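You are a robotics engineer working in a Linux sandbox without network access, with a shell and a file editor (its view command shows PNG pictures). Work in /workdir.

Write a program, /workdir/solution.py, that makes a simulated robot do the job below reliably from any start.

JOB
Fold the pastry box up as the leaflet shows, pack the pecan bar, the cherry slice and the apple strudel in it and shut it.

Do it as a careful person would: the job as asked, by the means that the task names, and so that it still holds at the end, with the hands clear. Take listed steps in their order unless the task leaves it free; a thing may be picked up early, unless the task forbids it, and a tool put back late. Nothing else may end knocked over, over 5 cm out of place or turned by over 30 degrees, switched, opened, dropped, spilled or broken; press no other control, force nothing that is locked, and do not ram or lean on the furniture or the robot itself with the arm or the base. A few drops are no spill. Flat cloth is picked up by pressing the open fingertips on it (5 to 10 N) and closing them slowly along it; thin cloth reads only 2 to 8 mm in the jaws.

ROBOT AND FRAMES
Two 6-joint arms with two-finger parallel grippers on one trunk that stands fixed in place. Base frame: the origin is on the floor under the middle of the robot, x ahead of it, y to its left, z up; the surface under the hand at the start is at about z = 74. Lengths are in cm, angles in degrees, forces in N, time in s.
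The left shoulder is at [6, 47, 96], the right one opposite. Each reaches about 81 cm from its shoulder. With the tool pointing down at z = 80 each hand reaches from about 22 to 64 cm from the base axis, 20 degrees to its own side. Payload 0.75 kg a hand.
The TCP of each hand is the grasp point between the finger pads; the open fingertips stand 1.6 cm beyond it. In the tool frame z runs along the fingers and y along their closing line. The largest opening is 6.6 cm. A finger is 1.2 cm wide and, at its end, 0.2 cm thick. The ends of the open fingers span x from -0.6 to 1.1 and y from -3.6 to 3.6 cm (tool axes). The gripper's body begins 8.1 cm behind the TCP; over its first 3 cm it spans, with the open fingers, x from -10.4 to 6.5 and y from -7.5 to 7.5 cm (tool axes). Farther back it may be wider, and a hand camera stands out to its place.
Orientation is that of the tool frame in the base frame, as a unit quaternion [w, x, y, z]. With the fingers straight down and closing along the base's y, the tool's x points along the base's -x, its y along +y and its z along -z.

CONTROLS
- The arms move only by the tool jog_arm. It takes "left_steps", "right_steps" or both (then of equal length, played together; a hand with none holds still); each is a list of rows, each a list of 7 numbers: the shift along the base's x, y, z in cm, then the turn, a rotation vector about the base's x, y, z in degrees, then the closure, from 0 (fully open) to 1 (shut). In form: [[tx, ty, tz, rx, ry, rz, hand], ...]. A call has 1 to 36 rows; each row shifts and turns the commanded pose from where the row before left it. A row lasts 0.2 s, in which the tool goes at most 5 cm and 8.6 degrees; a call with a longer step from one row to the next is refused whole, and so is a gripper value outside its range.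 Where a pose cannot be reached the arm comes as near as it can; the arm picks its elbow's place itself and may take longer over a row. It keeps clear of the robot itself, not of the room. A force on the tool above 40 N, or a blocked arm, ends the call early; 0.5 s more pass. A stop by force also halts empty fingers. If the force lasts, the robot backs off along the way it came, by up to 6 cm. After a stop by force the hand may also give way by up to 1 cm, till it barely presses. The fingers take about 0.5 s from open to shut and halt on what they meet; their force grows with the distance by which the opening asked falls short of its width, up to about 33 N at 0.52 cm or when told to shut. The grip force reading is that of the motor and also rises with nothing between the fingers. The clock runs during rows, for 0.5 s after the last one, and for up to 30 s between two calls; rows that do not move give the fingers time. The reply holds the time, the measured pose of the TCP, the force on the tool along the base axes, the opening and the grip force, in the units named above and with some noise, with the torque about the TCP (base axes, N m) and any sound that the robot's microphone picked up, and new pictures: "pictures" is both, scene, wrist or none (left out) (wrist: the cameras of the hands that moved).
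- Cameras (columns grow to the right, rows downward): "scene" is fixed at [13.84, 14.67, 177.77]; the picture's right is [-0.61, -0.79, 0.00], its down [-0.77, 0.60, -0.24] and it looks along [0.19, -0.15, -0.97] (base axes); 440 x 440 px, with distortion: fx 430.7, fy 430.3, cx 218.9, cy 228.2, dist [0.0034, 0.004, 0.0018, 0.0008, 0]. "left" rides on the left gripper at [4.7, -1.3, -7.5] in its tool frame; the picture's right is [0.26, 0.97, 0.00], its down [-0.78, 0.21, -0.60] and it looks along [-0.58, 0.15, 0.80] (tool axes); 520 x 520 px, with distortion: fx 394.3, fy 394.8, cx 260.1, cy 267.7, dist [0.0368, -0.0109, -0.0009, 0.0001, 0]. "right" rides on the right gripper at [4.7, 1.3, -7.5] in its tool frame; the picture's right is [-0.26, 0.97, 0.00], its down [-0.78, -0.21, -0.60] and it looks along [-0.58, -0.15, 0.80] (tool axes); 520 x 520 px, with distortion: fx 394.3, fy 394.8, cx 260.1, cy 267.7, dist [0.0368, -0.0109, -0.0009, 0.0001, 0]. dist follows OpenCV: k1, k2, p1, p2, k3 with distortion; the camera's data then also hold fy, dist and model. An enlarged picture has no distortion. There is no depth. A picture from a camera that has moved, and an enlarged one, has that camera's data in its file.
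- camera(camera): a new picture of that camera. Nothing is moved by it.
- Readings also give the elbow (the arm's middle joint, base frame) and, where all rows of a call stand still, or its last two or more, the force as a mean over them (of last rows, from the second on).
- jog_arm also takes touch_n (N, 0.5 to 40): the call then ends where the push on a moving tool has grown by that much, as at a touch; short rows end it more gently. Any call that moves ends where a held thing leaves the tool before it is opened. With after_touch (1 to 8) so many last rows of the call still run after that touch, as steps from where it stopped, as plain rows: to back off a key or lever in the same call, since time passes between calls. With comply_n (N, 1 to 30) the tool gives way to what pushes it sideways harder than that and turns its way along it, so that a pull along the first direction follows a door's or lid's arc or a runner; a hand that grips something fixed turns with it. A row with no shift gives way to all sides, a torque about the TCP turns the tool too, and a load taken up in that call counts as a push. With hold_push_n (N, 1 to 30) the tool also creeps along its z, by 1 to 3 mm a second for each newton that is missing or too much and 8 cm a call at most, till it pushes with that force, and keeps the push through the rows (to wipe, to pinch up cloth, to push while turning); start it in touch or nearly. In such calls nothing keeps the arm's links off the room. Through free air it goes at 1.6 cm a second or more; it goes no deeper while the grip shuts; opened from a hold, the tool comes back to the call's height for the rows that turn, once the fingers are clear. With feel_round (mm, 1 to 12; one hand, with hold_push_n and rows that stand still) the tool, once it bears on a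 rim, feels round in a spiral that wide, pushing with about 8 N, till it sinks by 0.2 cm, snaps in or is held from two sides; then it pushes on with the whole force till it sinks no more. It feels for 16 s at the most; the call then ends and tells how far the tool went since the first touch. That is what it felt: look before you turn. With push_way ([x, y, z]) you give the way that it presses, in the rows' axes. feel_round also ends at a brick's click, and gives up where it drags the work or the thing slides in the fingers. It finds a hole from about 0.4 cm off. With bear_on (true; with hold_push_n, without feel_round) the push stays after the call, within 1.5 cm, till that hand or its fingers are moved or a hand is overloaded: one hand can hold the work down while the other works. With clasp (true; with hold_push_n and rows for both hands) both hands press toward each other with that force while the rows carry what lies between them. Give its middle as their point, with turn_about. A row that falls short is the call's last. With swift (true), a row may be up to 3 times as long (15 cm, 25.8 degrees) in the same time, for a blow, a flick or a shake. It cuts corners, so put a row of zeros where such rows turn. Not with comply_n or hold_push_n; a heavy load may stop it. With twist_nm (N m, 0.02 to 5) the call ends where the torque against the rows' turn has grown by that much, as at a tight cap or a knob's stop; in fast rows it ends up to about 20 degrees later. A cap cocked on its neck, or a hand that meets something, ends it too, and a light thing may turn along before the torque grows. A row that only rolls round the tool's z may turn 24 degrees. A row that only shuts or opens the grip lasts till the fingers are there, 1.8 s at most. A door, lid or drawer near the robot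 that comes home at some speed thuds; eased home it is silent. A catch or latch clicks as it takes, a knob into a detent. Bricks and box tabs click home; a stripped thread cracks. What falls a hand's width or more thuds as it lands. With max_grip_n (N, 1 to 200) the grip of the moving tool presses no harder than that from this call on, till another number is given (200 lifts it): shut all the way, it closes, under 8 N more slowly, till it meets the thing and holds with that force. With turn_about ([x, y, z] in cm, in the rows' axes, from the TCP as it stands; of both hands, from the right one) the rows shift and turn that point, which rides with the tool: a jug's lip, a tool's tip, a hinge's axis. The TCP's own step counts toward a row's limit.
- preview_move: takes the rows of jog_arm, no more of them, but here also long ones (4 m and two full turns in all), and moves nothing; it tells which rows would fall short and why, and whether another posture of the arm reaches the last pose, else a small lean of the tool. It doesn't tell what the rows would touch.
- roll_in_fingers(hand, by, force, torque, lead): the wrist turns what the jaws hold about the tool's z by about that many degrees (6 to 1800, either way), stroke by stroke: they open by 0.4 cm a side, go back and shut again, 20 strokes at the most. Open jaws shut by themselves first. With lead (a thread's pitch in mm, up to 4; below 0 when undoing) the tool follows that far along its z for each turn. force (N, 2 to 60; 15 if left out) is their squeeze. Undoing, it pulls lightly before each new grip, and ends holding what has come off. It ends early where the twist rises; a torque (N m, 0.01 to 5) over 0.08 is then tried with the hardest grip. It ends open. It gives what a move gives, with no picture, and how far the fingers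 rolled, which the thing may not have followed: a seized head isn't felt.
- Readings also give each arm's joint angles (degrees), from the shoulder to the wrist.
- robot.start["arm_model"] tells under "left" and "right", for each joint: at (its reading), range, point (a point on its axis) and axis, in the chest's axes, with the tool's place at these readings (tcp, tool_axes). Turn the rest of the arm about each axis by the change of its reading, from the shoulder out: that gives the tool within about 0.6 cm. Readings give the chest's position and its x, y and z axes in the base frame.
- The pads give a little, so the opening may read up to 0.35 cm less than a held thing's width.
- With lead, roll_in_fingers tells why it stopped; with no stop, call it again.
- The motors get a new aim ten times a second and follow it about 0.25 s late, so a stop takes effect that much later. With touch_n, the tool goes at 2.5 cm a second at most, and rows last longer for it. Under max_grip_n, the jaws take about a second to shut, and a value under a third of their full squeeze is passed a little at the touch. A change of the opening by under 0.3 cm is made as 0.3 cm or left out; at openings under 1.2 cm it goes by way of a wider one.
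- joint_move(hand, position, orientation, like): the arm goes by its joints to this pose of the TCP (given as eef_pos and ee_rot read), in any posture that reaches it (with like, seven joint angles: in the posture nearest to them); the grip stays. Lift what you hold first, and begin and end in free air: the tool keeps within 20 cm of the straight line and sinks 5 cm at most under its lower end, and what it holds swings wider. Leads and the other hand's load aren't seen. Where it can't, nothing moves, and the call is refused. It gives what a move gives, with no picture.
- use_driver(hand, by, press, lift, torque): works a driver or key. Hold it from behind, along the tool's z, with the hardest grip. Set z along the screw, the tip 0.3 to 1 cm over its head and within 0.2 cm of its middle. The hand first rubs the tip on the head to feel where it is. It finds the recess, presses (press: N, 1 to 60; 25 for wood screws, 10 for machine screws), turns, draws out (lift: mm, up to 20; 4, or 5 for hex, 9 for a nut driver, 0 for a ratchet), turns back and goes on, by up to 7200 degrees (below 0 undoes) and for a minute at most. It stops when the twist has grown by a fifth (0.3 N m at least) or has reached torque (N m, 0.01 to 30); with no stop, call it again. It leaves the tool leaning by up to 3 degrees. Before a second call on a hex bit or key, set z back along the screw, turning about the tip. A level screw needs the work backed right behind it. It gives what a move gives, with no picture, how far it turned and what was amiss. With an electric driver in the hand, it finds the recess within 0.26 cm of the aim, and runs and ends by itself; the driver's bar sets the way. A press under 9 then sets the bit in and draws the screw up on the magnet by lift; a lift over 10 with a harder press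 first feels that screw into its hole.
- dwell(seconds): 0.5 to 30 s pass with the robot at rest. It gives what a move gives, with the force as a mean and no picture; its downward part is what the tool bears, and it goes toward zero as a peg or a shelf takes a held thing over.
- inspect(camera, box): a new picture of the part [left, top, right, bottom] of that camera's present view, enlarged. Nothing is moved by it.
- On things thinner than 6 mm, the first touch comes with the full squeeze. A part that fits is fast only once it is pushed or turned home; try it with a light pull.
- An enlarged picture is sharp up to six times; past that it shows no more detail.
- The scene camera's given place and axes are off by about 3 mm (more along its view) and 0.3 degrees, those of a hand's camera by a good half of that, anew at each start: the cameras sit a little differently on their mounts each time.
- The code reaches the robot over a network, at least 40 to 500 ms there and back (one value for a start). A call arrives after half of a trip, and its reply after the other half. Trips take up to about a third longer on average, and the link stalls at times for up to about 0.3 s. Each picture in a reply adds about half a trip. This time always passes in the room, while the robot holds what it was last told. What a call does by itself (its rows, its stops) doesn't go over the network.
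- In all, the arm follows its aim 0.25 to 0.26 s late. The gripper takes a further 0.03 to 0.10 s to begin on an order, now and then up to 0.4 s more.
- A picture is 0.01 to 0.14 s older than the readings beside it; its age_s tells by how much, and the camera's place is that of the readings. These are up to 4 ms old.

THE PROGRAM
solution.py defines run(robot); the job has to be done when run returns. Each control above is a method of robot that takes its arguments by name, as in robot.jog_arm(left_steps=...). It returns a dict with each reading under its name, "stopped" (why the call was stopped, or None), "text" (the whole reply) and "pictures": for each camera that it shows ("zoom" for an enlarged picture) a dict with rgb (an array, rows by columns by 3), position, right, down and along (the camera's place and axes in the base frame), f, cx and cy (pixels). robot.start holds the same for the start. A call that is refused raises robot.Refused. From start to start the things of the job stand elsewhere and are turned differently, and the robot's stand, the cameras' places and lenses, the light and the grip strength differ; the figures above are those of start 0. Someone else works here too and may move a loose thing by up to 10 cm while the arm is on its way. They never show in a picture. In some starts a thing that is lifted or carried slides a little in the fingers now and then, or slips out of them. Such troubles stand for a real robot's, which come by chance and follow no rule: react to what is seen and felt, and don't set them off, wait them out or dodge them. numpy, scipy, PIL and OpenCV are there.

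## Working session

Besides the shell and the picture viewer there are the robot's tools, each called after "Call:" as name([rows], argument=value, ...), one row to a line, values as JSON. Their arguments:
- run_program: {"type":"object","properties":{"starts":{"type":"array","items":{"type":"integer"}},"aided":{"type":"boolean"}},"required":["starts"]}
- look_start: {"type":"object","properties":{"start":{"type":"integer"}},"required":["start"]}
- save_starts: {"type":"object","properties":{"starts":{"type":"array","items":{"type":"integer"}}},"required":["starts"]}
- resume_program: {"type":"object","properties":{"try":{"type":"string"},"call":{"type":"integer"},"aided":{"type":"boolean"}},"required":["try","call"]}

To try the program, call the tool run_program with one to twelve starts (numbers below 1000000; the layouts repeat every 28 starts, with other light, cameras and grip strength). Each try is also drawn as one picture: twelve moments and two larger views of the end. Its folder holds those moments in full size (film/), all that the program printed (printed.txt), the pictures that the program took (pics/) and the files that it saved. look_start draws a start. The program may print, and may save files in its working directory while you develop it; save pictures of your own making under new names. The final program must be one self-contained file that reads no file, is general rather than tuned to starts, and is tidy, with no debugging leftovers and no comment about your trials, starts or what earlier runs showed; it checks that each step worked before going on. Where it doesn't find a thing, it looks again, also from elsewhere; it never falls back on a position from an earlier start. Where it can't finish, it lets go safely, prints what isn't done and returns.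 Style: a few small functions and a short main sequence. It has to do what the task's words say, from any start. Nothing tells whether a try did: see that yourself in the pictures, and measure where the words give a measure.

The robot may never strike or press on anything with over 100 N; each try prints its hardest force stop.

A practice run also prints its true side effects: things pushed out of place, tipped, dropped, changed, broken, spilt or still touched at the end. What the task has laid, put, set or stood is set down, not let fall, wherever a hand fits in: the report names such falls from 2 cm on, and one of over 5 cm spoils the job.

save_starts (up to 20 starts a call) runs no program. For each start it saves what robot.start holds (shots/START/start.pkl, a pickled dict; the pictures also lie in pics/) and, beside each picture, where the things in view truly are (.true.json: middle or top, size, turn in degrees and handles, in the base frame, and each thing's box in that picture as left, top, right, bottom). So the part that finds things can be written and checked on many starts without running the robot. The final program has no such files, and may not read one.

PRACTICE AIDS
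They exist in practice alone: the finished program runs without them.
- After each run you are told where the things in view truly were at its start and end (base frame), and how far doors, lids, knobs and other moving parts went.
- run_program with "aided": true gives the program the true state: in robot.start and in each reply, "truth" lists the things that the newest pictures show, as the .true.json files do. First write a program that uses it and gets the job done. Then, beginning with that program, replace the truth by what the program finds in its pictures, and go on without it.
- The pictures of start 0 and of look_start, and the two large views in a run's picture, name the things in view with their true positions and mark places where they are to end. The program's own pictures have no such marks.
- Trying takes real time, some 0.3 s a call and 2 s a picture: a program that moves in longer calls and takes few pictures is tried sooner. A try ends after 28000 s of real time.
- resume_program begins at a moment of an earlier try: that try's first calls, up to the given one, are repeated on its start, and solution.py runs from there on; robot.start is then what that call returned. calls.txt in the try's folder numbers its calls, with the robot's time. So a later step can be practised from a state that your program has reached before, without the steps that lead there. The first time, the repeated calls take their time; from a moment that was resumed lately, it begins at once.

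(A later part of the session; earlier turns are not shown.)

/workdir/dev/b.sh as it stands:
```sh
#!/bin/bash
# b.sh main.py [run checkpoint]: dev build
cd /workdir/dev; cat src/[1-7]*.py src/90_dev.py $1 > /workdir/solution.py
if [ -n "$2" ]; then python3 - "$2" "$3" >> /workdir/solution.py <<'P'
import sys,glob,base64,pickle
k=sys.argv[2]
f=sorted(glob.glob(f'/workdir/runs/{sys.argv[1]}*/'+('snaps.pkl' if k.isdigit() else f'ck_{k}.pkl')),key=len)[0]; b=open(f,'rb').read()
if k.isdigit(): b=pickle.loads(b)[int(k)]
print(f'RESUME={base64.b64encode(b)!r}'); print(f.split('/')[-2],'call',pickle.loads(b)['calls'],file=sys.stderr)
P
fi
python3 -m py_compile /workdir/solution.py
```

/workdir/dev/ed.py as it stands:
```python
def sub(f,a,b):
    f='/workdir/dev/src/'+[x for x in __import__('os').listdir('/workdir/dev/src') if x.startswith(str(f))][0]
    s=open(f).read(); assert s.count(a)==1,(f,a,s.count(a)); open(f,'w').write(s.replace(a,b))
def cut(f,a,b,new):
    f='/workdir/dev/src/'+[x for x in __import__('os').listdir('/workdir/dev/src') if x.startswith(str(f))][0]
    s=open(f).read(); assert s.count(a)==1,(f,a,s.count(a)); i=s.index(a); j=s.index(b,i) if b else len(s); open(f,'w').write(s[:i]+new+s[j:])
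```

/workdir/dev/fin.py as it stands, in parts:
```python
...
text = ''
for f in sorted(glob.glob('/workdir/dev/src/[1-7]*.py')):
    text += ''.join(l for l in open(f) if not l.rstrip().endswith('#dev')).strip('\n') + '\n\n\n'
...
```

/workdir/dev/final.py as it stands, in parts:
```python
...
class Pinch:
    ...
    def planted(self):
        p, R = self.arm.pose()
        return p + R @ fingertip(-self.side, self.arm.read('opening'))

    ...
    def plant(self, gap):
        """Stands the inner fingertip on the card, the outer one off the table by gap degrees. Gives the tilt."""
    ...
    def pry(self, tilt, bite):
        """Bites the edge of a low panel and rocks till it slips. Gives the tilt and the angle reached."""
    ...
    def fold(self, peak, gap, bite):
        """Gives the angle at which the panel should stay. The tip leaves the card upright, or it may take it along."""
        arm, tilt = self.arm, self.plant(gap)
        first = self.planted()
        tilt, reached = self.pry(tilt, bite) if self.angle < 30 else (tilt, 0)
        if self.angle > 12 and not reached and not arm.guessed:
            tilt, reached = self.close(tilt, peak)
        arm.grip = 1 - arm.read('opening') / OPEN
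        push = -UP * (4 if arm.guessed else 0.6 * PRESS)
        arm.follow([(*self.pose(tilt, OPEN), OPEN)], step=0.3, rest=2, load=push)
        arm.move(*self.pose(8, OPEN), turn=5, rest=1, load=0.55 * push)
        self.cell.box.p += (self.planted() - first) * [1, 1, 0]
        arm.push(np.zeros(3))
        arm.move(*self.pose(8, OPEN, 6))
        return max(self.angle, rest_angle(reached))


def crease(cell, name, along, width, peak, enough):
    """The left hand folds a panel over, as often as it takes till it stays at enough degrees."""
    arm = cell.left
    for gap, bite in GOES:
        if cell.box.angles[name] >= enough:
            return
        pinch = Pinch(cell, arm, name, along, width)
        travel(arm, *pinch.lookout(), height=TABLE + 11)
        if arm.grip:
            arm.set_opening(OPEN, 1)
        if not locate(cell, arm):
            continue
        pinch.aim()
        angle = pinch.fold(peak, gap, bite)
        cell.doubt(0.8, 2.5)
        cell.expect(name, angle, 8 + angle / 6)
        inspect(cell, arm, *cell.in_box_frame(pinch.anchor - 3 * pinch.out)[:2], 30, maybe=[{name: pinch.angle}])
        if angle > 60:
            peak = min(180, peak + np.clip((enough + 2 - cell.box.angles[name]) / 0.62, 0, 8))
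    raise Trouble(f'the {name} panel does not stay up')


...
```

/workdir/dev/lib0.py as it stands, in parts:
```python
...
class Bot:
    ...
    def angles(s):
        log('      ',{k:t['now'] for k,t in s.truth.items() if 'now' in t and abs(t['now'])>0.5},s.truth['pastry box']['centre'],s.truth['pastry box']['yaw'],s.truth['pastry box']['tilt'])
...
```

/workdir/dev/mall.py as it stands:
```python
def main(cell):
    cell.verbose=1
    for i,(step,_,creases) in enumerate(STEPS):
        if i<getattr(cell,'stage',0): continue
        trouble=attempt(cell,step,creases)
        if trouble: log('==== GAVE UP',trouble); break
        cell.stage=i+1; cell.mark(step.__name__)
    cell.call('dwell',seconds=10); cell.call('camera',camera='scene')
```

View /workdir/pics/t.png

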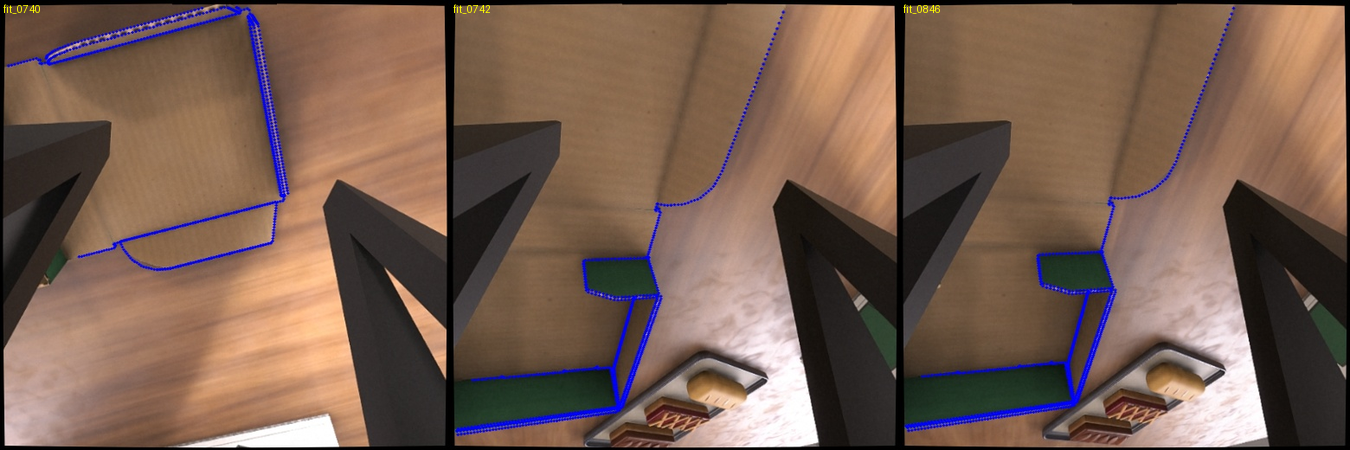

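```bash
cd /workdir/dev; cat > /tmp/p4.py <<'P'
import sys; sys.path.insert(0,'/workdir/dev')
from ed import *
sub(50,'''        arm, tilt = self.arm, self.plant(gap)
        first = self.planted()
        tilt, reached = self.pry(tilt, bite) if self.angle < 30 else (tilt, 0)
        if self.angle > 12 and not reached and not arm.guessed:
''','''        arm, level = self.arm, self.plant(gap)
        first = self.planted()
        tilt, reached = self.pry(level, bite) if self.angle < 30 else (level, 0)
        if self.angle > 12 and tilt - level < 7 and not arm.guessed:
''')
sub(50,'''        if angle > 60:
''','''        if angle > 60 and cell.box.angles[name] > 50:
''')
P
python3 /tmp/p4.py; python3 fin.py /workdir/dev/final.py; ./b.sh mall.py
```

```text
undefined []
unused []
dev words []
1657 lines; longest 132
```

Call:
run_program(starts=[35,51,29,56,57,60,68,69,75,76,64,65], aided=true)

```text
start 35: the program ran to its end; ended at 1631 s after 928 calls; force stops 0; side effects: none; picture: runs/098_start35/film.png
truly, at the start (base frame, cm): pastry box middle [50.9, 16.6, 74.1], turned 3.0 degrees; pecan bar middle [55.7, -25.0, 75.6], turned 57.0 degrees; pastry box inside top [50.9, 16.8, 74.3], turned 3.0 degrees; cherry slice middle [59.7, -18.8, 75.5], turned 57.0 degrees; apple strudel middle [63.7, -12.6, 75.8], turned 55.0 degrees; pastry box left side middle [40.2, 15.9, 74.1], turned to 0.0 degrees (shut 90.0, open 0.0); pastry box left front ear middle [40.9, 4.5, 74.1], turned to -0.0 degrees (shut 90.0, open 0.0); pastry box left back ear middle [39.6, 27.0, 74.1], turned to 0.0 degrees (shut 90.0, open 0.0); baking tray middle [59.7, -18.8, 74.5], turned 57.0 degrees; pastry box inner wall middle [51.9, 0.3, 74.1], turned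 to -0.0 degrees (shut 90.0, open 0.0); pastry box front wall middle [51.6, 5.4, 74.1], turned to -0.0 degrees (shut 90.0, open 0.0); pastry box back wall middle [50.2, 27.7, 74.1], turned to -0.0 degrees (shut 90.0, open 0.0); pastry box wall top middle [51.7, 2.8, 74.1], turned to -0.0 degrees (shut 90.0, open 0.0); pastry box left lid wing middle [39.9, 38.1, 74.1], turned to 0.0 degrees (shut 90.0, open 0.0); pastry box right side middle [61.5, 17.2, 74.1], turned to 0.0 degrees (shut 90.0, open 0.0); pastry box lid middle [49.6, 38.4, 74.1], turned to 0.0 degrees (shut 90.0, open 0.0)
truly, at the end (base frame, cm): pastry box inside top [41.8, 2.2, 74.3], turned -2.0 degrees; pastry box back wall middle [42.1, 10.9, 76.4], turned to 90.7 degrees (shut 90.0, open 0.0); pastry box wall top middle [41.6, -6.6, 78.7], turned to 85.6 degrees (shut 90.0, open 0.0); pastry box front wall middle [41.6, -6.9, 76.4], turned to 89.4 degrees (shut 90.0, open 0.0); pastry box inner wall middle [41.6, -6.2, 76.5], turned to 93.5 degrees (shut 90.0, open 0.0); pastry box lid flap middle [41.6, -5.8, 76.2], turned to 92.1 degrees (shut 90.0, open 0.0); pastry box left lid wing middle [33.8, 2.4, 76.6], turned to 87.6 degrees (shut 90.0, open 0.0); pastry box left side middle [33.4, 2.2, 76.4], turned to 89.6 degrees (shut 90.0, open 0.0); pastry box lid middle [41.8, 2.5, 78.3], turned to 91.5 degrees (shut 90.0, open 0.0); baking tray middle [59.7, -18.8, 74.5], turned 57.0 degrees
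truly, parts that move: pastry box left side turns from 90 (shut) to 0 (open) degrees: 0 at the start, 0 to 134.1 on the way, 89.6 at the end; pastry box left front ear turns from 90 (shut) to 0 (open) degrees: -0 at the start, -0.1 to 172 on the way, 89.6 at the end; pastry box left back ear turns from 90 (shut) to 0 (open) degrees: 0 at the start, 0 to 172 on the way, 95.7 at the end; pastry box inner wall turns from 90 (shut) to 0 (open) degrees: -0 at the start, -0 to 122.2 on the way, 93.5 at the end; pastry box front wall turns from 90 (shut) to 0 (open) degrees: -0 at the start, -0.1 to 90.6 on the way, 89.4 at the end; pastry box back wall turns from 90 (shut) to 0 (open) degrees: -0 at the start, -1.6 to 91 on the way, 90.7 at the end; pastry box wall top turns from 90 (shut) to 0 (open) degrees: -0 at the start, -0 to 86.7 on the way, 85.6 at the end; pastry box left lid wing turns from 90 (shut) to 0 (open) degrees: 0 at the start, 0 to 154.9 on the way, 87.6 at the end

start 51: the program ran to its end; ended at 1560 s after 876 calls; force stops 0; side effects: none; picture: runs/098_start51/film.png
truly, at the start (base frame, cm): pastry box middle [33.5, 3.5, 74.1], turned 16.0 degrees; pecan bar middle [41.9, -27.1, 75.6], turned -128.0 degrees; pastry box inside top [33.4, 3.7, 74.3], turned 16.0 degrees; cherry slice middle [37.4, -33.0, 75.5], turned -128.0 degrees; apple strudel middle [32.9, -38.9, 75.8], turned -130.0 degrees; pastry box right side middle [43.7, 6.5, 74.1], turned to 0.0 degrees (shut 90.0, open 0.0); pastry box front wall middle [36.6, -7.2, 74.1], turned to -0.0 degrees (shut 90.0, open 0.0); pastry box back wall middle [30.3, 14.2, 74.1], turned to -0.0 degrees (shut 90.0, open 0.0); pastry box left side middle [23.2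, 0.5, 74.1], turned to 0.0 degrees (shut 90.0, open 0.0); pastry box wall top middle [37.3, -9.7, 74.1], turned to -0.0 degrees (shut 90.0, open 0.0); pastry box right front ear middle [46.9, -4.5, 74.1], turned to -0.0 degrees (shut 90.0, open 0.0); pastry box right back ear middle [40.6, 17.1, 74.1], turned to 0.0 degrees (shut 90.0, open 0.0); pastry box inner wall middle [38.0, -12.2, 74.1], turned to -0.0 degrees (shut 90.0, open 0.0); pastry box left front ear middle [26.4, -10.5, 74.1], turned to -0.0 degrees (shut 90.0, open 0.0); pastry box left back ear middle [20.1, 11.2, 74.1], turned to 0.0 degrees (shut 90.0, open 0.0); baking tray middle [37.4, -33.0, 74.5], turned -127.0 degrees
truly, at the end (base frame, cm): pastry box inside top [41.4, 2.6, 74.3], turned 0.0 degrees; baking tray middle [37.4, -33.0, 74.5], turned -127.0 degrees; pastry box back wall middle [41.4, 11.3, 76.4], turned to 90.8 degrees (shut 90.0, open 0.0); pastry box wall top middle [41.5, -6.2, 78.7], turned to 87.0 degrees (shut 90.0, open 0.0); pastry box front wall middle [41.5, -6.5, 76.4], turned to 89.4 degrees (shut 90.0, open 0.0); pastry box inner wall middle [41.5, -5.8, 76.5], turned to 92.1 degrees (shut 90.0, open 0.0); pastry box lid flap middle [41.5, -5.4, 76.2], turned to 91.0 degrees (shut 90.0, open 0.0); pastry box left lid wing middle [33.4, 2.5, 76.6], turned to 87.6 degrees (shut 90.0, open 0.0); pastry box lid middle [41.4, 2.8, 78.3], turned to 91.5 degrees (shut 90.0, open 0.0); pastry box left side middle [33.0, 2.3, 76.4], turned to 89.6 degrees (shut 90.0, open 0.0); pastry box right lid wing middle [49.4, 2.7, 76.6], turned to 87.6 degrees (shut 90.0, open 0.0)
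truly, parts that move: pastry box right side turns from 90 (shut) to 0 (open) degrees: 0 at the start, 0 to 135 on the way, 89.6 at the end; pastry box front wall turns from 90 (shut) to 0 (open) degrees: -0 at the start, -0.1 to 94.3 on the way, 89.4 at the end; pastry box back wall turns from 90 (shut) to 0 (open) degrees: -0 at the start, -1.6 to 90.9 on the way, 90.8 at the end; pastry box left side turns from 90 (shut) to 0 (open) degrees: 0 at the start, 0 to 135.4 on the way, 89.6 at the end; pastry box wall top turns from 90 (shut) to 0 (open) degrees: -0 at the start, -0 to 87.5 on the way, 87 at the end; pastry box right front ear turns from 90 (shut) to 0 (open) degrees: -0 at the start, -1.4 to 172 on the way, 89.6 at the end; pastry box right back ear turns from 90 (shut) to 0 (open) degrees: 0 at the start, -1.4 to 172 on the way, 96.8 at the end; pastry box inner wall turns from 90 (shut) to 0 (open) degrees: -0 at the start, -0 to 123.3 on the way, 92.1 at the end

start 29: the program ran to its end; ended at 1621 s after 917 calls; force stops 1, the hardest at 40 N; side effects: none; picture: runs/098_start29/film.png
truly, at the start (base frame, cm): pastry box middle [47.7, 18.9, 74.1], turned 6.0 degrees; pecan bar middle [64.5, -15.1, 75.6], turned -179.0 degrees; pastry box inside top [47.7, 19.1, 74.3], turned 6.0 degrees; cherry slice middle [57.1, -15.3, 75.5], turned -179.0 degrees; apple strudel middle [49.7, -15.6, 75.8], turned 179.0 degrees; pastry box left side middle [37.1, 17.8, 74.1], turned to 0.0 degrees (shut 90.0, open 0.0); pastry box left back ear middle [36.0, 28.8, 74.1], turned to 0.0 degrees (shut 90.0, open 0.0); pastry box left front ear middle [38.3, 6.4, 74.1], turned to -0.0 degrees (shut 90.0, open 0.0); pastry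 box back wall middle [46.5, 30.0, 74.1], turned to -0.0 degrees (shut 90.0, open 0.0); pastry box front wall middle [48.9, 7.8, 74.1], turned to -0.0 degrees (shut 90.0, open 0.0); pastry box wall top middle [49.1, 5.2, 74.1], turned to -0.0 degrees (shut 90.0, open 0.0); pastry box inner wall middle [49.4, 2.7, 74.1], turned to -0.0 degrees (shut 90.0, open 0.0); pastry box right side middle [58.3, 20.0, 74.1], turned to 0.0 degrees (shut 90.0, open 0.0); pastry box left lid wing middle [35.7, 39.9, 74.1], turned to 0.0 degrees (shut 90.0, open 0.0); pastry box right back ear middle [57.1, 31.1, 74.1], turned to 0.0 degrees (shut 90.0, open 0.0); pastry box lid middle [45.4, 40.6, 74.1], turned to 0.0 degrees (shut 90.0, open 0.0)
truly, at the end (base frame, cm): pastry box middle [41.4, 2.7, 74.1], turned -7.0 degrees; pastry box inside top [41.4, 2.9, 74.3], turned -7.0 degrees; pastry box back wall middle [42.4, 11.5, 76.4], turned to 90.9 degrees (shut 90.0, open 0.0); pastry box wall top middle [40.4, -5.8, 78.7], turned to 84.4 degrees (shut 90.0, open 0.0); pastry box left lid wing middle [33.5, 3.8, 76.6], turned to 87.6 degrees (shut 90.0, open 0.0); pastry box front wall middle [40.4, -6.1, 76.4], turned to 89.4 degrees (shut 90.0, open 0.0); pastry box left side middle [33.1, 3.7, 76.4], turned to 89.7 degrees (shut 90.0, open 0.0); pastry box inner wall middle [40.5, -5.4, 76.5], turned to 94.6 degrees (shut 90.0, open 0.0); pastry box lid middle [41.5, 3.1, 78.4], turned to 91.1 degrees (shut 90.0, open 0.0); baking tray middle [57.1, -15.3, 74.5], turned -178.0 degrees
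truly, parts that move: pastry box left side turns from 90 (shut) to 0 (open) degrees: 0 at the start, 0 to 127.7 on the way, 89.7 at the end; pastry box left back ear turns from 90 (shut) to 0 (open) degrees: 0 at the start, 0 to 172 on the way, 100.8 at the end; pastry box left front ear turns from 90 (shut) to 0 (open) degrees: -0 at the start, -0 to 172 on the way, 89.6 at the end; pastry box back wall turns from 90 (shut) to 0 (open) degrees: -0 at the start, -1.4 to 91.3 on the way, 90.9 at the end; pastry box front wall turns from 90 (shut) to 0 (open) degrees: -0 at the start, -0.1 to 90.7 on the way, 89.4 at the end; pastry box wall top turns from 90 (shut) to 0 (open) degrees: -0 at the start, -0 to 85.8 on the way, 84.4 at the end; pastry box inner wall turns from 90 (shut) to 0 (open) degrees: -0 at the start, -0.1 to 130.1 on the way, 94.6 at the end; pastry box right side turns from 90 (shut) to 0 (open) degrees: 0 at the start, 0 to 131.6 on the way, 89.7 at the end

start 56: the program ran to its end; ended at 1637 s after 921 calls; force stops 2, the hardest at 40 N; side effects: none; picture: runs/098_start56/film.png
truly, at the start (base frame, cm): pastry box middle [35.0, 13.6, 74.1], turned 14.0 degrees; pecan bar middle [49.4, -17.7, 75.6], turned -166.0 degrees; pastry box inside top [35.0, 13.8, 74.3], turned 14.0 degrees; cherry slice middle [42.3, -19.5, 75.5], turned -166.0 degrees; apple strudel middle [35.1, -21.3, 75.8], turned -168.0 degrees; baking tray middle [42.3, -19.5, 74.5], turned -166.0 degrees; pastry box front wall middle [37.7, 2.8, 74.1], turned to -0.0 degrees (shut 90.0, open 0.0); pastry box left side middle [24.7, 11.0, 74.1], turned to 0.0 degrees (shut 90.0, open 0.0); pastry box wall top middle [38.4, 0.3, 74.1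], turned to -0.0 degrees (shut 90.0, open 0.0); pastry box left front ear middle [27.5, -0.1, 74.1], turned to -0.0 degrees (shut 90.0, open 0.0); pastry box right side middle [45.4, 16.2, 74.1], turned to 0.0 degrees (shut 90.0, open 0.0); pastry box inner wall middle [39.0, -2.2, 74.1], turned to -0.0 degrees (shut 90.0, open 0.0); pastry box back wall middle [32.3, 24.4, 74.1], turned to -0.0 degrees (shut 90.0, open 0.0); pastry box right front ear middle [48.1, 5.1, 74.1], turned to -0.0 degrees (shut 90.0, open 0.0); pastry box left back ear middle [22.0, 21.8, 74.1], turned to 0.0 degrees (shut 90.0, open 0.0); pastry box right back ear middle [42.6, 27.0, 74.1], turned to 0.0 degrees (shut 90.0, open 0.0)
truly, at the end (base frame, cm): pastry box inside top [41.8, 2.3, 74.3], turned 1.0 degrees; baking tray middle [42.3, -19.5, 74.5], turned -166.0 degrees; pastry box back wall middle [41.7, 11.0, 76.4], turned to 90.8 degrees (shut 90.0, open 0.0); pastry box wall top middle [41.9, -6.5, 78.7], turned to 87.4 degrees (shut 90.0, open 0.0); pastry box front wall middle [41.9, -6.8, 76.4], turned to 89.4 degrees (shut 90.0, open 0.0); pastry box inner wall middle [41.9, -6.1, 76.5], turned to 91.7 degrees (shut 90.0, open 0.0); pastry box lid flap middle [41.9, -5.6, 76.2], turned to 92.5 degrees (shut 90.0, open 0.0); pastry box left lid wing middle [33.8, 2.3, 76.6], turned to 87.6 degrees (shut 90.0, open 0.0); pastry box lid middle [41.8, 2.6, 78.3], turned to 91.5 degrees (shut 90.0, open 0.0); pastry box left side middle [33.4, 2.0, 76.4], turned to 89.6 degrees (shut 90.0, open 0.0)
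truly, parts that move: pastry box front wall turns from 90 (shut) to 0 (open) degrees: -0 at the start, -0.2 to 94.5 on the way, 89.4 at the end; pastry box left side turns from 90 (shut) to 0 (open) degrees: 0 at the start, 0 to 135.8 on the way, 89.6 at the end; pastry box wall top turns from 90 (shut) to 0 (open) degrees: -0 at the start, -0 to 87.9 on the way, 87.4 at the end; pastry box left front ear turns from 90 (shut) to 0 (open) degrees: -0 at the start, -2.7 to 172 on the way, 89.6 at the end; pastry box right side turns from 90 (shut) to 0 (open) degrees: 0 at the start, 0 to 133.4 on the way, 89.6 at the end; pastry box inner wall turns from 90 (shut) to 0 (open) degrees: -0 at the start, -0 to 128.9 on the way, 91.7 at the end; pastry box back wall turns from 90 (shut) to 0 (open) degrees: -0 at the start, -1.5 to 90.9 on the way, 90.8 at the end; pastry box right front ear turns from 90 (shut) to 0 (open) degrees: -0 at the start, -0 to 172 on the way, 89.6 at the end

start 57: the program ran to its end; ended at 2015 s after 942 calls; force stops 0; side effects: none; picture: runs/098_start57/film.png
truly, at the start (base frame, cm): pastry box middle [47.7, 18.9, 74.1], turned 6.0 degrees; pecan bar middle [64.5, -15.1, 75.6], turned -179.0 degrees; pastry box inside top [47.7, 19.1, 74.3], turned 6.0 degrees; cherry slice middle [57.1, -15.3, 75.5], turned -179.0 degrees; apple strudel middle [49.7, -15.6, 75.8], turned 179.0 degrees; pastry box left side middle [37.1, 17.8, 74.1], turned to 0.0 degrees (shut 90.0, open 0.0); pastry box left front ear middle [38.3, 6.4, 74.1], turned to -0.0 degrees (shut 90.0, open 0.0); pastry box left back ear middle [36.0, 28.8, 74.1], turned to 0.0 degrees (shut 90.0, open 0.0); pastry box front wall middle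 [48.9, 7.8, 74.1], turned to -0.0 degrees (shut 90.0, open 0.0); pastry box wall top middle [49.1, 5.2, 74.1], turned to -0.0 degrees (shut 90.0, open 0.0); pastry box inner wall middle [49.4, 2.7, 74.1], turned to -0.0 degrees (shut 90.0, open 0.0); pastry box back wall middle [46.5, 30.0, 74.1], turned to -0.0 degrees (shut 90.0, open 0.0); pastry box left lid wing middle [35.7, 39.9, 74.1], turned to 0.0 degrees (shut 90.0, open 0.0); pastry box right side middle [58.3, 20.0, 74.1], turned to 0.0 degrees (shut 90.0, open 0.0); pastry box right front ear middle [59.5, 8.7, 74.1], turned to -0.0 degrees (shut 90.0, open 0.0); pastry box lid middle [45.4, 40.6, 74.1], turned to 0.0 degrees (shut 90.0, open 0.0)
truly, at the end (base frame, cm): pastry box inside top [39.6, 3.4, 74.3], turned 5.0 degrees; pastry box back wall middle [38.8, 12.1, 76.4], turned to 90.8 degrees (shut 90.0, open 0.0); pastry box wall top middle [40.4, -5.3, 78.7], turned to 86.8 degrees (shut 90.0, open 0.0); pastry box front wall middle [40.4, -5.6, 76.4], turned to 89.4 degrees (shut 90.0, open 0.0); pastry box inner wall middle [40.4, -4.9, 76.5], turned to 92.3 degrees (shut 90.0, open 0.0); pastry box lid middle [39.6, 3.7, 78.3], turned to 91.5 degrees (shut 90.0, open 0.0); pastry box lid flap middle [40.3, -4.4, 76.2], turned to 94.7 degrees (shut 90.0, open 0.0); pastry box left side middle [31.2, 2.5, 76.4], turned to 89.6 degrees (shut 90.0, open 0.0); baking tray middle [57.1, -15.3, 74.5], turned -178.0 degrees; pastry box right lid wing middle [47.6, 4.2, 76.6], turned to 87.6 degrees (shut 90.0, open 0.0); pastry box right side middle [48.0, 4.0, 76.4], turned to 89.6 degrees (shut 90.0, open 0.0)
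truly, parts that move: pastry box left side turns from 90 (shut) to 0 (open) degrees: 0 at the start, 0 to 129.1 on the way, 89.6 at the end; pastry box left front ear turns from 90 (shut) to 0 (open) degrees: -0 at the start, -1 to 172 on the way, 89.6 at the end; pastry box left back ear turns from 90 (shut) to 0 (open) degrees: 0 at the start, -1 to 172 on the way, 97.5 at the end; pastry box front wall turns from 90 (shut) to 0 (open) degrees: -0 at the start, -0.1 to 95.2 on the way, 89.4 at the end; pastry box wall top turns from 90 (shut) to 0 (open) degrees: -0 at the start, -0.2 to 87 on the way, 86.8 at the end; pastry box inner wall turns from 90 (shut) to 0 (open) degrees: -0 at the start, -0.1 to 132.8 on the way, 92.3 at the end; pastry box back wall turns from 90 (shut) to 0 (open) degrees: -0 at the start, -1.4 to 91.1 on the way, 90.8 at the end; pastry box left lid wing turns from 90 (shut) to 0 (open) degrees: 0 at the start, 0 to 149.6 on the way, 87.6 at the end

start 60: the program ran to its end; ended at 1737 s after 863 calls; force stops 0; side effects: none; picture: runs/098_start60/film.png
truly, at the start (base frame, cm): pastry box middle [31.2, 8.5, 74.1], turned -6.0 degrees; pecan bar middle [42.4, -25.1, 75.6], turned 4.0 degrees; pastry box inside top [31.2, 8.7, 74.3], turned -6.0 degrees; cherry slice middle [49.8, -24.6, 75.5], turned 4.0 degrees; apple strudel middle [57.2, -24.0, 75.8], turned 2.0 degrees; pastry box right side middle [41.8, 7.4, 74.1], turned to 0.0 degrees (shut 90.0, open 0.0); pastry box front wall middle [30.1, -2.6, 74.1], turned to -0.0 degrees (shut 90.0, open 0.0); pastry box right front ear middle [40.7, -4.0, 74.1], turned to -0.0 degrees (shut 90.0, open 0.0); pastry box wall top middle [29.8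, -5.2, 74.1], turned to -0.0 degrees (shut 90.0, open 0.0); pastry box back wall middle [32.4, 19.6, 74.1], turned to -0.0 degrees (shut 90.0, open 0.0); pastry box right back ear middle [43.0, 18.5, 74.1], turned to 0.0 degrees (shut 90.0, open 0.0); pastry box left side middle [20.6, 9.6, 74.1], turned to 0.0 degrees (shut 90.0, open 0.0); pastry box inner wall middle [29.6, -7.7, 74.1], turned to -0.0 degrees (shut 90.0, open 0.0); pastry box left front ear middle [19.5, -1.8, 74.1], turned to -0.0 degrees (shut 90.0, open 0.0); baking tray middle [49.8, -24.6, 74.5], turned 4.0 degrees; pastry box left back ear middle [21.8, 20.6, 74.1], turned to 0.0 degrees (shut 90.0, open 0.0)
truly, at the end (base frame, cm): pastry box inside top [41.5, 2.9, 74.3], turned 2.0 degrees; baking tray middle [49.8, -24.6, 74.5], turned 4.0 degrees; pastry box back wall middle [41.2, 11.6, 76.4], turned to 90.7 degrees (shut 90.0, open 0.0); pastry box wall top middle [41.8, -5.9, 78.7], turned to 84.9 degrees (shut 90.0, open 0.0); pastry box front wall middle [41.8, -6.2, 76.4], turned to 89.4 degrees (shut 90.0, open 0.0); pastry box inner wall middle [41.8, -5.5, 76.5], turned to 94.1 degrees (shut 90.0, open 0.0); pastry box left lid wing middle [33.5, 2.7, 76.6], turned to 87.6 degrees (shut 90.0, open 0.0); pastry box lid middle [41.5, 3.2, 78.3], turned to 91.6 degrees (shut 90.0, open 0.0); pastry box lid flap middle [41.8, -5.1, 76.2], turned to 92.5 degrees (shut 90.0, open 0.0); pastry box left side middle [33.1, 2.4, 76.4], turned to 89.5 degrees (shut 90.0, open 0.0); pastry box right lid wing middle [49.5, 3.2, 76.6], turned to 87.6 degrees (shut 90.0, open 0.0); pastry box right side middle [49.9, 3.0, 76.4], turned to 89.5 degrees (shut 90.0, open 0.0)
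truly, parts that move: pastry box right side turns from 90 (shut) to 0 (open) degrees: 0 at the start, 0 to 130.3 on the way, 89.5 at the end; pastry box front wall turns from 90 (shut) to 0 (open) degrees: -0 at the start, -0.2 to 93.9 on the way, 89.4 at the end; pastry box right front ear turns from 90 (shut) to 0 (open) degrees: -0 at the start, -0 to 172 on the way, 89.6 at the end; pastry box wall top turns from 90 (shut) to 0 (open) degrees: -0 at the start, -0 to 85.9 on the way, 84.9 at the end; pastry box back wall turns from 90 (shut) to 0 (open) degrees: -0 at the start, -1.5 to 90.9 on the way, 90.7 at the end; pastry box right back ear turns from 90 (shut) to 0 (open) degrees: 0 at the start, 0 to 172 on the way, 94.9 at the end; pastry box left side turns from 90 (shut) to 0 (open) degrees: 0 at the start, 0 to 135.4 on the way, 89.5 at the end; pastry box inner wall turns from 90 (shut) to 0 (open) degrees: -0 at the start, -0 to 123.5 on the way, 94.1 at the end

start 68: the program ran to its end; ended at 1768 s after 1000 calls; force stops 0; side effects: none; picture: runs/098_start68/film.png
truly, at the start (base frame, cm): pastry box middle [46.0, 18.5, 74.1], turned -2.0 degrees; pecan bar middle [42.7, -21.4, 75.6], turned 134.0 degrees; pastry box inside top [46.0, 18.6, 74.3], turned -2.0 degrees; cherry slice middle [37.5, -16.1, 75.5], turned 134.0 degrees; apple strudel middle [32.4, -10.8, 75.8], turned 132.0 degrees; pastry box left front ear middle [34.9, 7.5, 74.1], turned to -0.0 degrees (shut 90.0, open 0.0); pastry box left side middle [35.3, 18.9, 74.1], turned to 0.0 degrees (shut 90.0, open 0.0); baking tray middle [37.5, -16.1, 74.5], turned 134.0 degrees; pastry box front wall middle [45.5, 7.3, 74.1], turned to -0.0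 degrees (shut 90.0, open 0.0); pastry box wall top middle [45.4, 4.7, 74.1], turned to -0.0 degrees (shut 90.0, open 0.0); pastry box inner wall middle [45.3, 2.2, 74.1], turned to -0.0 degrees (shut 90.0, open 0.0); pastry box left back ear middle [35.8, 30.0, 74.1], turned to 0.0 degrees (shut 90.0, open 0.0); pastry box back wall middle [46.4, 29.6, 74.1], turned to -0.0 degrees (shut 90.0, open 0.0); pastry box right front ear middle [56.2, 6.6, 74.1], turned to -0.0 degrees (shut 90.0, open 0.0); pastry box right side middle [56.6, 18.0, 74.1], turned to 0.0 degrees (shut 90.0, open 0.0); pastry box left lid wing middle [37.2, 41.0, 74.1], turned to 0.0 degrees (shut 90.0, open 0.0)
truly, at the end (base frame, cm): pastry box middle [41.0, 9.0, 74.1], turned -11.0 degrees; pastry box inside top [41.1, 9.2, 74.3], turned -11.0 degrees; pastry box back wall middle [42.8, 17.7, 76.4], turned to 90.8 degrees (shut 90.0, open 0.0); baking tray middle [37.5, -16.1, 74.5], turned 134.0 degrees; pastry box left lid wing middle [33.2, 10.8, 76.6], turned to 87.6 degrees (shut 90.0, open 0.0); pastry box left side middle [32.8, 10.7, 76.4], turned to 89.6 degrees (shut 90.0, open 0.0); pastry box lid middle [41.1, 9.4, 78.3], turned to 91.4 degrees (shut 90.0, open 0.0); pastry box right lid wing middle [48.9, 7.6, 76.6], turned to 87.6 degrees (shut 90.0, open 0.0); pastry box right side middle [49.3, 7.3, 76.4], turned to 89.6 degrees (shut 90.0, open 0.0); pastry box wall top middle [39.3, 0.6, 78.7], turned to 88.9 degrees (shut 90.0, open 0.0); pastry box inner wall middle [39.4, 0.9, 76.4], turned to 90.2 degrees (shut 90.0, open 0.0)
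truly, parts that move: pastry box left front ear turns from 90 (shut) to 0 (open) degrees: -0 at the start, -2.7 to 172 on the way, 89.6 at the end; pastry box left side turns from 90 (shut) to 0 (open) degrees: 0 at the start, 0 to 135.8 on the way, 89.6 at the end; pastry box front wall turns from 90 (shut) to 0 (open) degrees: -0 at the start, -0.2 to 91.6 on the way, 89.4 at the end; pastry box wall top turns from 90 (shut) to 0 (open) degrees: -0 at the start, -0.3 to 89.5 on the way, 88.9 at the end; pastry box inner wall turns from 90 (shut) to 0 (open) degrees: -0 at the start, -0.1 to 123.9 on the way, 90.2 at the end; pastry box left back ear turns from 90 (shut) to 0 (open) degrees: 0 at the start, -2.7 to 172 on the way, 98 at the end; pastry box back wall turns from 90 (shut) to 0 (open) degrees: -0 at the start, -1.5 to 91.1 on the way, 90.8 at the end; pastry box right front ear turns from 90 (shut) to 0 (open) degrees: -0 at the start, -0.1 to 172 on the way, 89.6 at the end

start 69: the program ran to its end; ended at 1198 s after 579 calls; force stops 1, the hardest at 47 N; side effects: none; picture: runs/098_start69/film.png
truly, at the start (base frame, cm): pastry box middle [33.3, 20.6, 74.1], turned 25.0 degrees; pecan bar middle [36.5, -9.3, 75.6], turned -120.0 degrees; pastry box inside top [33.2, 20.8, 74.3], turned 25.0 degrees; cherry slice middle [32.9, -15.7, 75.5], turned -120.0 degrees; apple strudel middle [29.3, -22.2, 75.8], turned -122.0 degrees; baking tray middle [32.9, -15.7, 74.5], turned -119.0 degrees; pastry box right side middle [42.9, 25.2, 74.1], turned to 0.0 degrees (shut 90.0, open 0.0); pastry box right back ear middle [38.2, 35.2, 74.1], turned to 0.0 degrees (shut 90.0, open 0.0); pastry box right front ear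 middle [47.8, 14.9, 74.1], turned to -0.0 degrees (shut 90.0, open 0.0); pastry box back wall middle [28.5, 30.7, 74.1], turned to -0.0 degrees (shut 90.0, open 0.0); pastry box front wall middle [38.1, 10.5, 74.1], turned to -0.0 degrees (shut 90.0, open 0.0); pastry box wall top middle [39.2, 8.2, 74.1], turned to -0.0 degrees (shut 90.0, open 0.0); pastry box left front ear middle [28.6, 5.8, 74.1], turned to -0.0 degrees (shut 90.0, open 0.0); pastry box left side middle [23.7, 16.1, 74.1], turned to 0.0 degrees (shut 90.0, open 0.0); pastry box inner wall middle [40.3, 5.9, 74.1], turned to -0.0 degrees (shut 90.0, open 0.0); pastry box left back ear middle [18.9, 26.1, 74.1], turned to 0.0 degrees (shut 90.0, open 0.0)
truly, at the end (base frame, cm): pastry box middle [38.8, 19.4, 74.2], turned -12.0 degrees; pecan bar middle [36.5, -9.3, 75.6], turned -120.0 degrees; pastry box inside top [38.8, 19.6, 74.3], turned -12.0 degrees; cherry slice middle [32.9, -15.7, 75.5], turned -120.0 degrees; apple strudel middle [29.3, -22.2, 75.8], turned -122.0 degrees; pastry box left back ear middle [33.7, 29.0, 77.2], turned to 94.4 degrees (shut 90.0, open 0.0); pastry box left side middle [29.7, 21.3, 76.2], turned to 67.7 degrees (shut 90.0, open 0.0); pastry box left lid wing middle [33.8, 43.1, 74.2], turned to 0.0 degrees (shut 90.0, open 0.0); pastry box back wall middle [41.0, 30.4, 74.2], turned to 0.0 degrees (shut 90.0, open 0.0); pastry box right back ear middle [46.8, 26.3, 76.9], turned to 93.7 degrees (shut 90.0, open 0.0); pastry box lid middle [43.2, 40.8, 74.2], turned to -0.0 degrees (shut 90.0, open 0.0); baking tray middle [32.9, -15.7, 74.5], turned -119.0 degrees; pastry box left front ear middle [30.6, 13.0, 77.3], turned to 103.6 degrees (shut 90.0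, open 0.0); pastry box right side middle [47.5, 17.6, 76.4], turned to 76.2 degrees (shut 90.0, open 0.0); pastry box lid flap middle [45.3, 50.8, 74.2], turned to 0.0 degrees (shut 90.0, open 0.0); pastry box right lid wing middle [52.7, 39.1, 74.2], turned to 0.1 degrees (shut 90.0, open 0.0)
truly, parts that move: pastry box right side turns from 90 (shut) to 0 (open) degrees: 0 at the start, 0 to 134.9 on the way, 76.2 at the end; pastry box right back ear turns from 90 (shut) to 0 (open) degrees: 0 at the start, -2.4 to 172 on the way, 93.7 at the end; pastry box right front ear turns from 90 (shut) to 0 (open) degrees: -0 at the start, -2.5 to -0 on the way, -1.1 at the end; pastry box back wall turns from 90 (shut) to 0 (open) degrees: -0 at the start, -0.1 to 0.2 on the way, 0 at the end; pastry box front wall turns from 90 (shut) to 0 (open) degrees: -0 at the start, -0.1 to 0.5 on the way, 0 at the end; pastry box wall top turns from 90 (shut) to 0 (open) degrees: -0 at the start, -0 to 14.4 on the way, 1 at the end; pastry box left front ear turns from 90 (shut) to 0 (open) degrees: -0 at the start, -1 to 172 on the way, 103.6 at the end; pastry box left side turns from 90 (shut) to 0 (open) degrees: 0 at the start, 0 to 129.7 on the way, 67.7 at the end

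start 75: the program ran to its end; ended at 1491 s after 740 calls; force stops 3, the hardest at 48 N; side effects: none; picture: runs/098_start75/film.png
truly, at the start (base frame, cm): pastry box middle [36.5, 18.1, 74.1], turned -6.0 degrees; pecan bar middle [35.0, -9.5, 75.6], turned -15.0 degrees; pastry box inside top [36.5, 18.2, 74.3], turned -6.0 degrees; cherry slice middle [42.2, -11.4, 75.5], turned -15.0 degrees; apple strudel middle [49.4, -13.2, 75.8], turned -17.0 degrees; pastry box right side middle [47.1, 17.0, 74.1], turned to 0.0 degrees (shut 90.0, open 0.0); pastry box back wall middle [37.6, 29.2, 74.1], turned to -0.0 degrees (shut 90.0, open 0.0); pastry box right back ear middle [48.2, 28.1, 74.1], turned to 0.0 degrees (shut 90.0, open 0.0); baking tray middle [42.2, -11.4, 74.5], turned -15.0 degrees; pastry box left side middle [25.9, 19.1, 74.1], turned to 0.0 degrees (shut 90.0, open 0.0); pastry box front wall middle [35.4, 6.9, 74.1], turned to -0.0 degrees (shut 90.0, open 0.0); pastry box right front ear middle [45.9, 5.6, 74.1], turned to -0.0 degrees (shut 90.0, open 0.0); pastry box left back ear middle [27.0, 30.2, 74.1], turned to 0.0 degrees (shut 90.0, open 0.0); pastry box wall top middle [35.1, 4.4, 74.1], turned to -0.0 degrees (shut 90.0, open 0.0); pastry box lid middle [38.6, 39.8, 74.1], turned to 0.0 degrees (shut 90.0, open 0.0); pastry box right lid wing middle [48.3, 39.1, 74.1], turned to 0.0 degrees (shut 90.0, open 0.0)
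truly, at the end (base frame, cm): pastry box middle [39.3, 13.1, 74.2], turned 0.0 degrees; pecan bar middle [35.0, -9.5, 75.6], turned -15.0 degrees; pastry box inside top [39.3, 13.3, 74.3], turned 0.0 degrees; cherry slice middle [42.2, -11.3, 75.5], turned -15.0 degrees; apple strudel middle [49.4, -13.2, 75.8], turned -17.0 degrees; pastry box left lid wing middle [29.7, 35.3, 74.2], turned to 0.0 degrees (shut 90.0, open 0.0); pastry box left back ear middle [32.9, 21.6, 76.9], turned to 93.0 degrees (shut 90.0, open 0.0); pastry box lid middle [39.4, 34.9, 74.1], turned to 0.0 degrees (shut 90.0, open 0.0); pastry box back wall middle [39.4, 24.3, 74.1], turned to -0.0 degrees (shut 90.0, open 0.0); pastry box lid flap middle [39.5, 45.1, 74.2], turned to 0.1 degrees (shut 90.0, open 0.0); pastry box right back ear middle [45.8, 21.5, 77.0], turned to 93.4 degrees (shut 90.0, open 0.0); pastry box left side middle [30.4, 13.1, 76.4], turned to 76.5 degrees (shut 90.0, open 0.0); pastry box right lid wing middle [49.1, 35.2, 74.2], turned to 0.0 degrees (shut 90.0, open 0.0); baking tray middle [42.2, -11.4, 74.5], turned -15.0 degrees; pastry box right side middle [48.3, 13.0, 76.3], turned to 75.5 degrees (shut 90.0, open 0.0); pastry box inner wall middle [39.2, 2.5, 79.0], turned to 71.6 degrees (shut 90.0, open 0.0)
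truly, parts that move: pastry box right side turns from 90 (shut) to 0 (open) degrees: 0 at the start, 0 to 135.8 on the way, 75.5 at the end; pastry box back wall turns from 90 (shut) to 0 (open) degrees: -0 at the start, -1.4 to 0.2 on the way, -0 at the end; pastry box right back ear turns from 90 (shut) to 0 (open) degrees: 0 at the start, -2.6 to 172 on the way, 93.4 at the end; pastry box left side turns from 90 (shut) to 0 (open) degrees: 0 at the start, 0 to 135.6 on the way, 76.5 at the end; pastry box front wall turns from 90 (shut) to 0 (open) degrees: -0 at the start, -0.1 to 93.3 on the way, 41.7 at the end; pastry box right front ear turns from 90 (shut) to 0 (open) degrees: -0 at the start, -2.6 to 172 on the way, 80.4 at the end; pastry box left back ear turns from 90 (shut) to 0 (open) degrees: 0 at the start, -2.3 to 172 on the way, 93 at the end; pastry box wall top turns from 90 (shut) to 0 (open) degrees: -0 at the start, -0 to 60.9 on the way, 34.5 at the end

start 76: the program ran to its end; ended at 1709 s after 888 calls; force stops 1, the hardest at 48 N; side effects: none; picture: runs/098_start76/film.png
truly, at the start (base frame, cm): pastry box middle [44.8, 4.4, 74.1], turned -11.0 degrees; pecan bar middle [35.9, -41.4, 75.6], turned 113.0 degrees; pastry box inside top [44.8, 4.6, 74.3], turned -11.0 degrees; cherry slice middle [32.9, -34.6, 75.5], turned 113.0 degrees; apple strudel middle [30.0, -27.8, 75.8], turned 111.0 degrees; pastry box left side middle [34.3, 6.4, 74.1], turned to 0.0 degrees (shut 90.0, open 0.0); pastry box left front ear middle [32.2, -4.9, 74.1], turned to -0.0 degrees (shut 90.0, open 0.0); pastry box front wall middle [42.8, -6.6, 74.1], turned to -0.0 degrees (shut 90.0, open 0.0); baking tray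 middle [32.9, -34.6, 74.5], turned 114.0 degrees; pastry box left back ear middle [36.4, 17.3, 74.1], turned to 0.0 degrees (shut 90.0, open 0.0); pastry box wall top middle [42.3, -9.1, 74.1], turned to -0.0 degrees (shut 90.0, open 0.0); pastry box inner wall middle [41.8, -11.6, 74.1], turned to -0.0 degrees (shut 90.0, open 0.0); pastry box back wall middle [46.9, 15.4, 74.1], turned to -0.0 degrees (shut 90.0, open 0.0); pastry box right side middle [55.3, 2.5, 74.1], turned to 0.0 degrees (shut 90.0, open 0.0); pastry box right front ear middle [53.2, -8.8, 74.1], turned to -0.0 degrees (shut 90.0, open 0.0); pastry box right back ear middle [57.3, 13.4, 74.1], turned to 0.0 degrees (shut 90.0, open 0.0)
truly, at the end (base frame, cm): pastry box middle [41.5, 2.6, 74.1], turned -1.0 degrees; pastry box inside top [41.5, 2.7, 74.3], turned -1.0 degrees; baking tray middle [32.9, -34.6, 74.5], turned 114.0 degrees; pastry box back wall middle [41.6, 11.4, 76.4], turned to 90.9 degrees (shut 90.0, open 0.0); pastry box wall top middle [41.3, -6.0, 78.7], turned to 84.7 degrees (shut 90.0, open 0.0); pastry box front wall middle [41.3, -6.4, 76.4], turned to 89.4 degrees (shut 90.0, open 0.0); pastry box inner wall middle [41.3, -5.7, 76.5], turned to 94.3 degrees (shut 90.0, open 0.0); pastry box lid flap middle [41.4, -5.2, 76.2], turned to 92.8 degrees (shut 90.0, open 0.0); pastry box left lid wing middle [33.5, 2.9, 76.6], turned to 87.6 degrees (shut 90.0, open 0.0); pastry box left side middle [33.1, 2.7, 76.4], turned to 89.7 degrees (shut 90.0, open 0.0); pastry box lid middle [41.5, 3.0, 78.3], turned to 91.4 degrees (shut 90.0, open 0.0)
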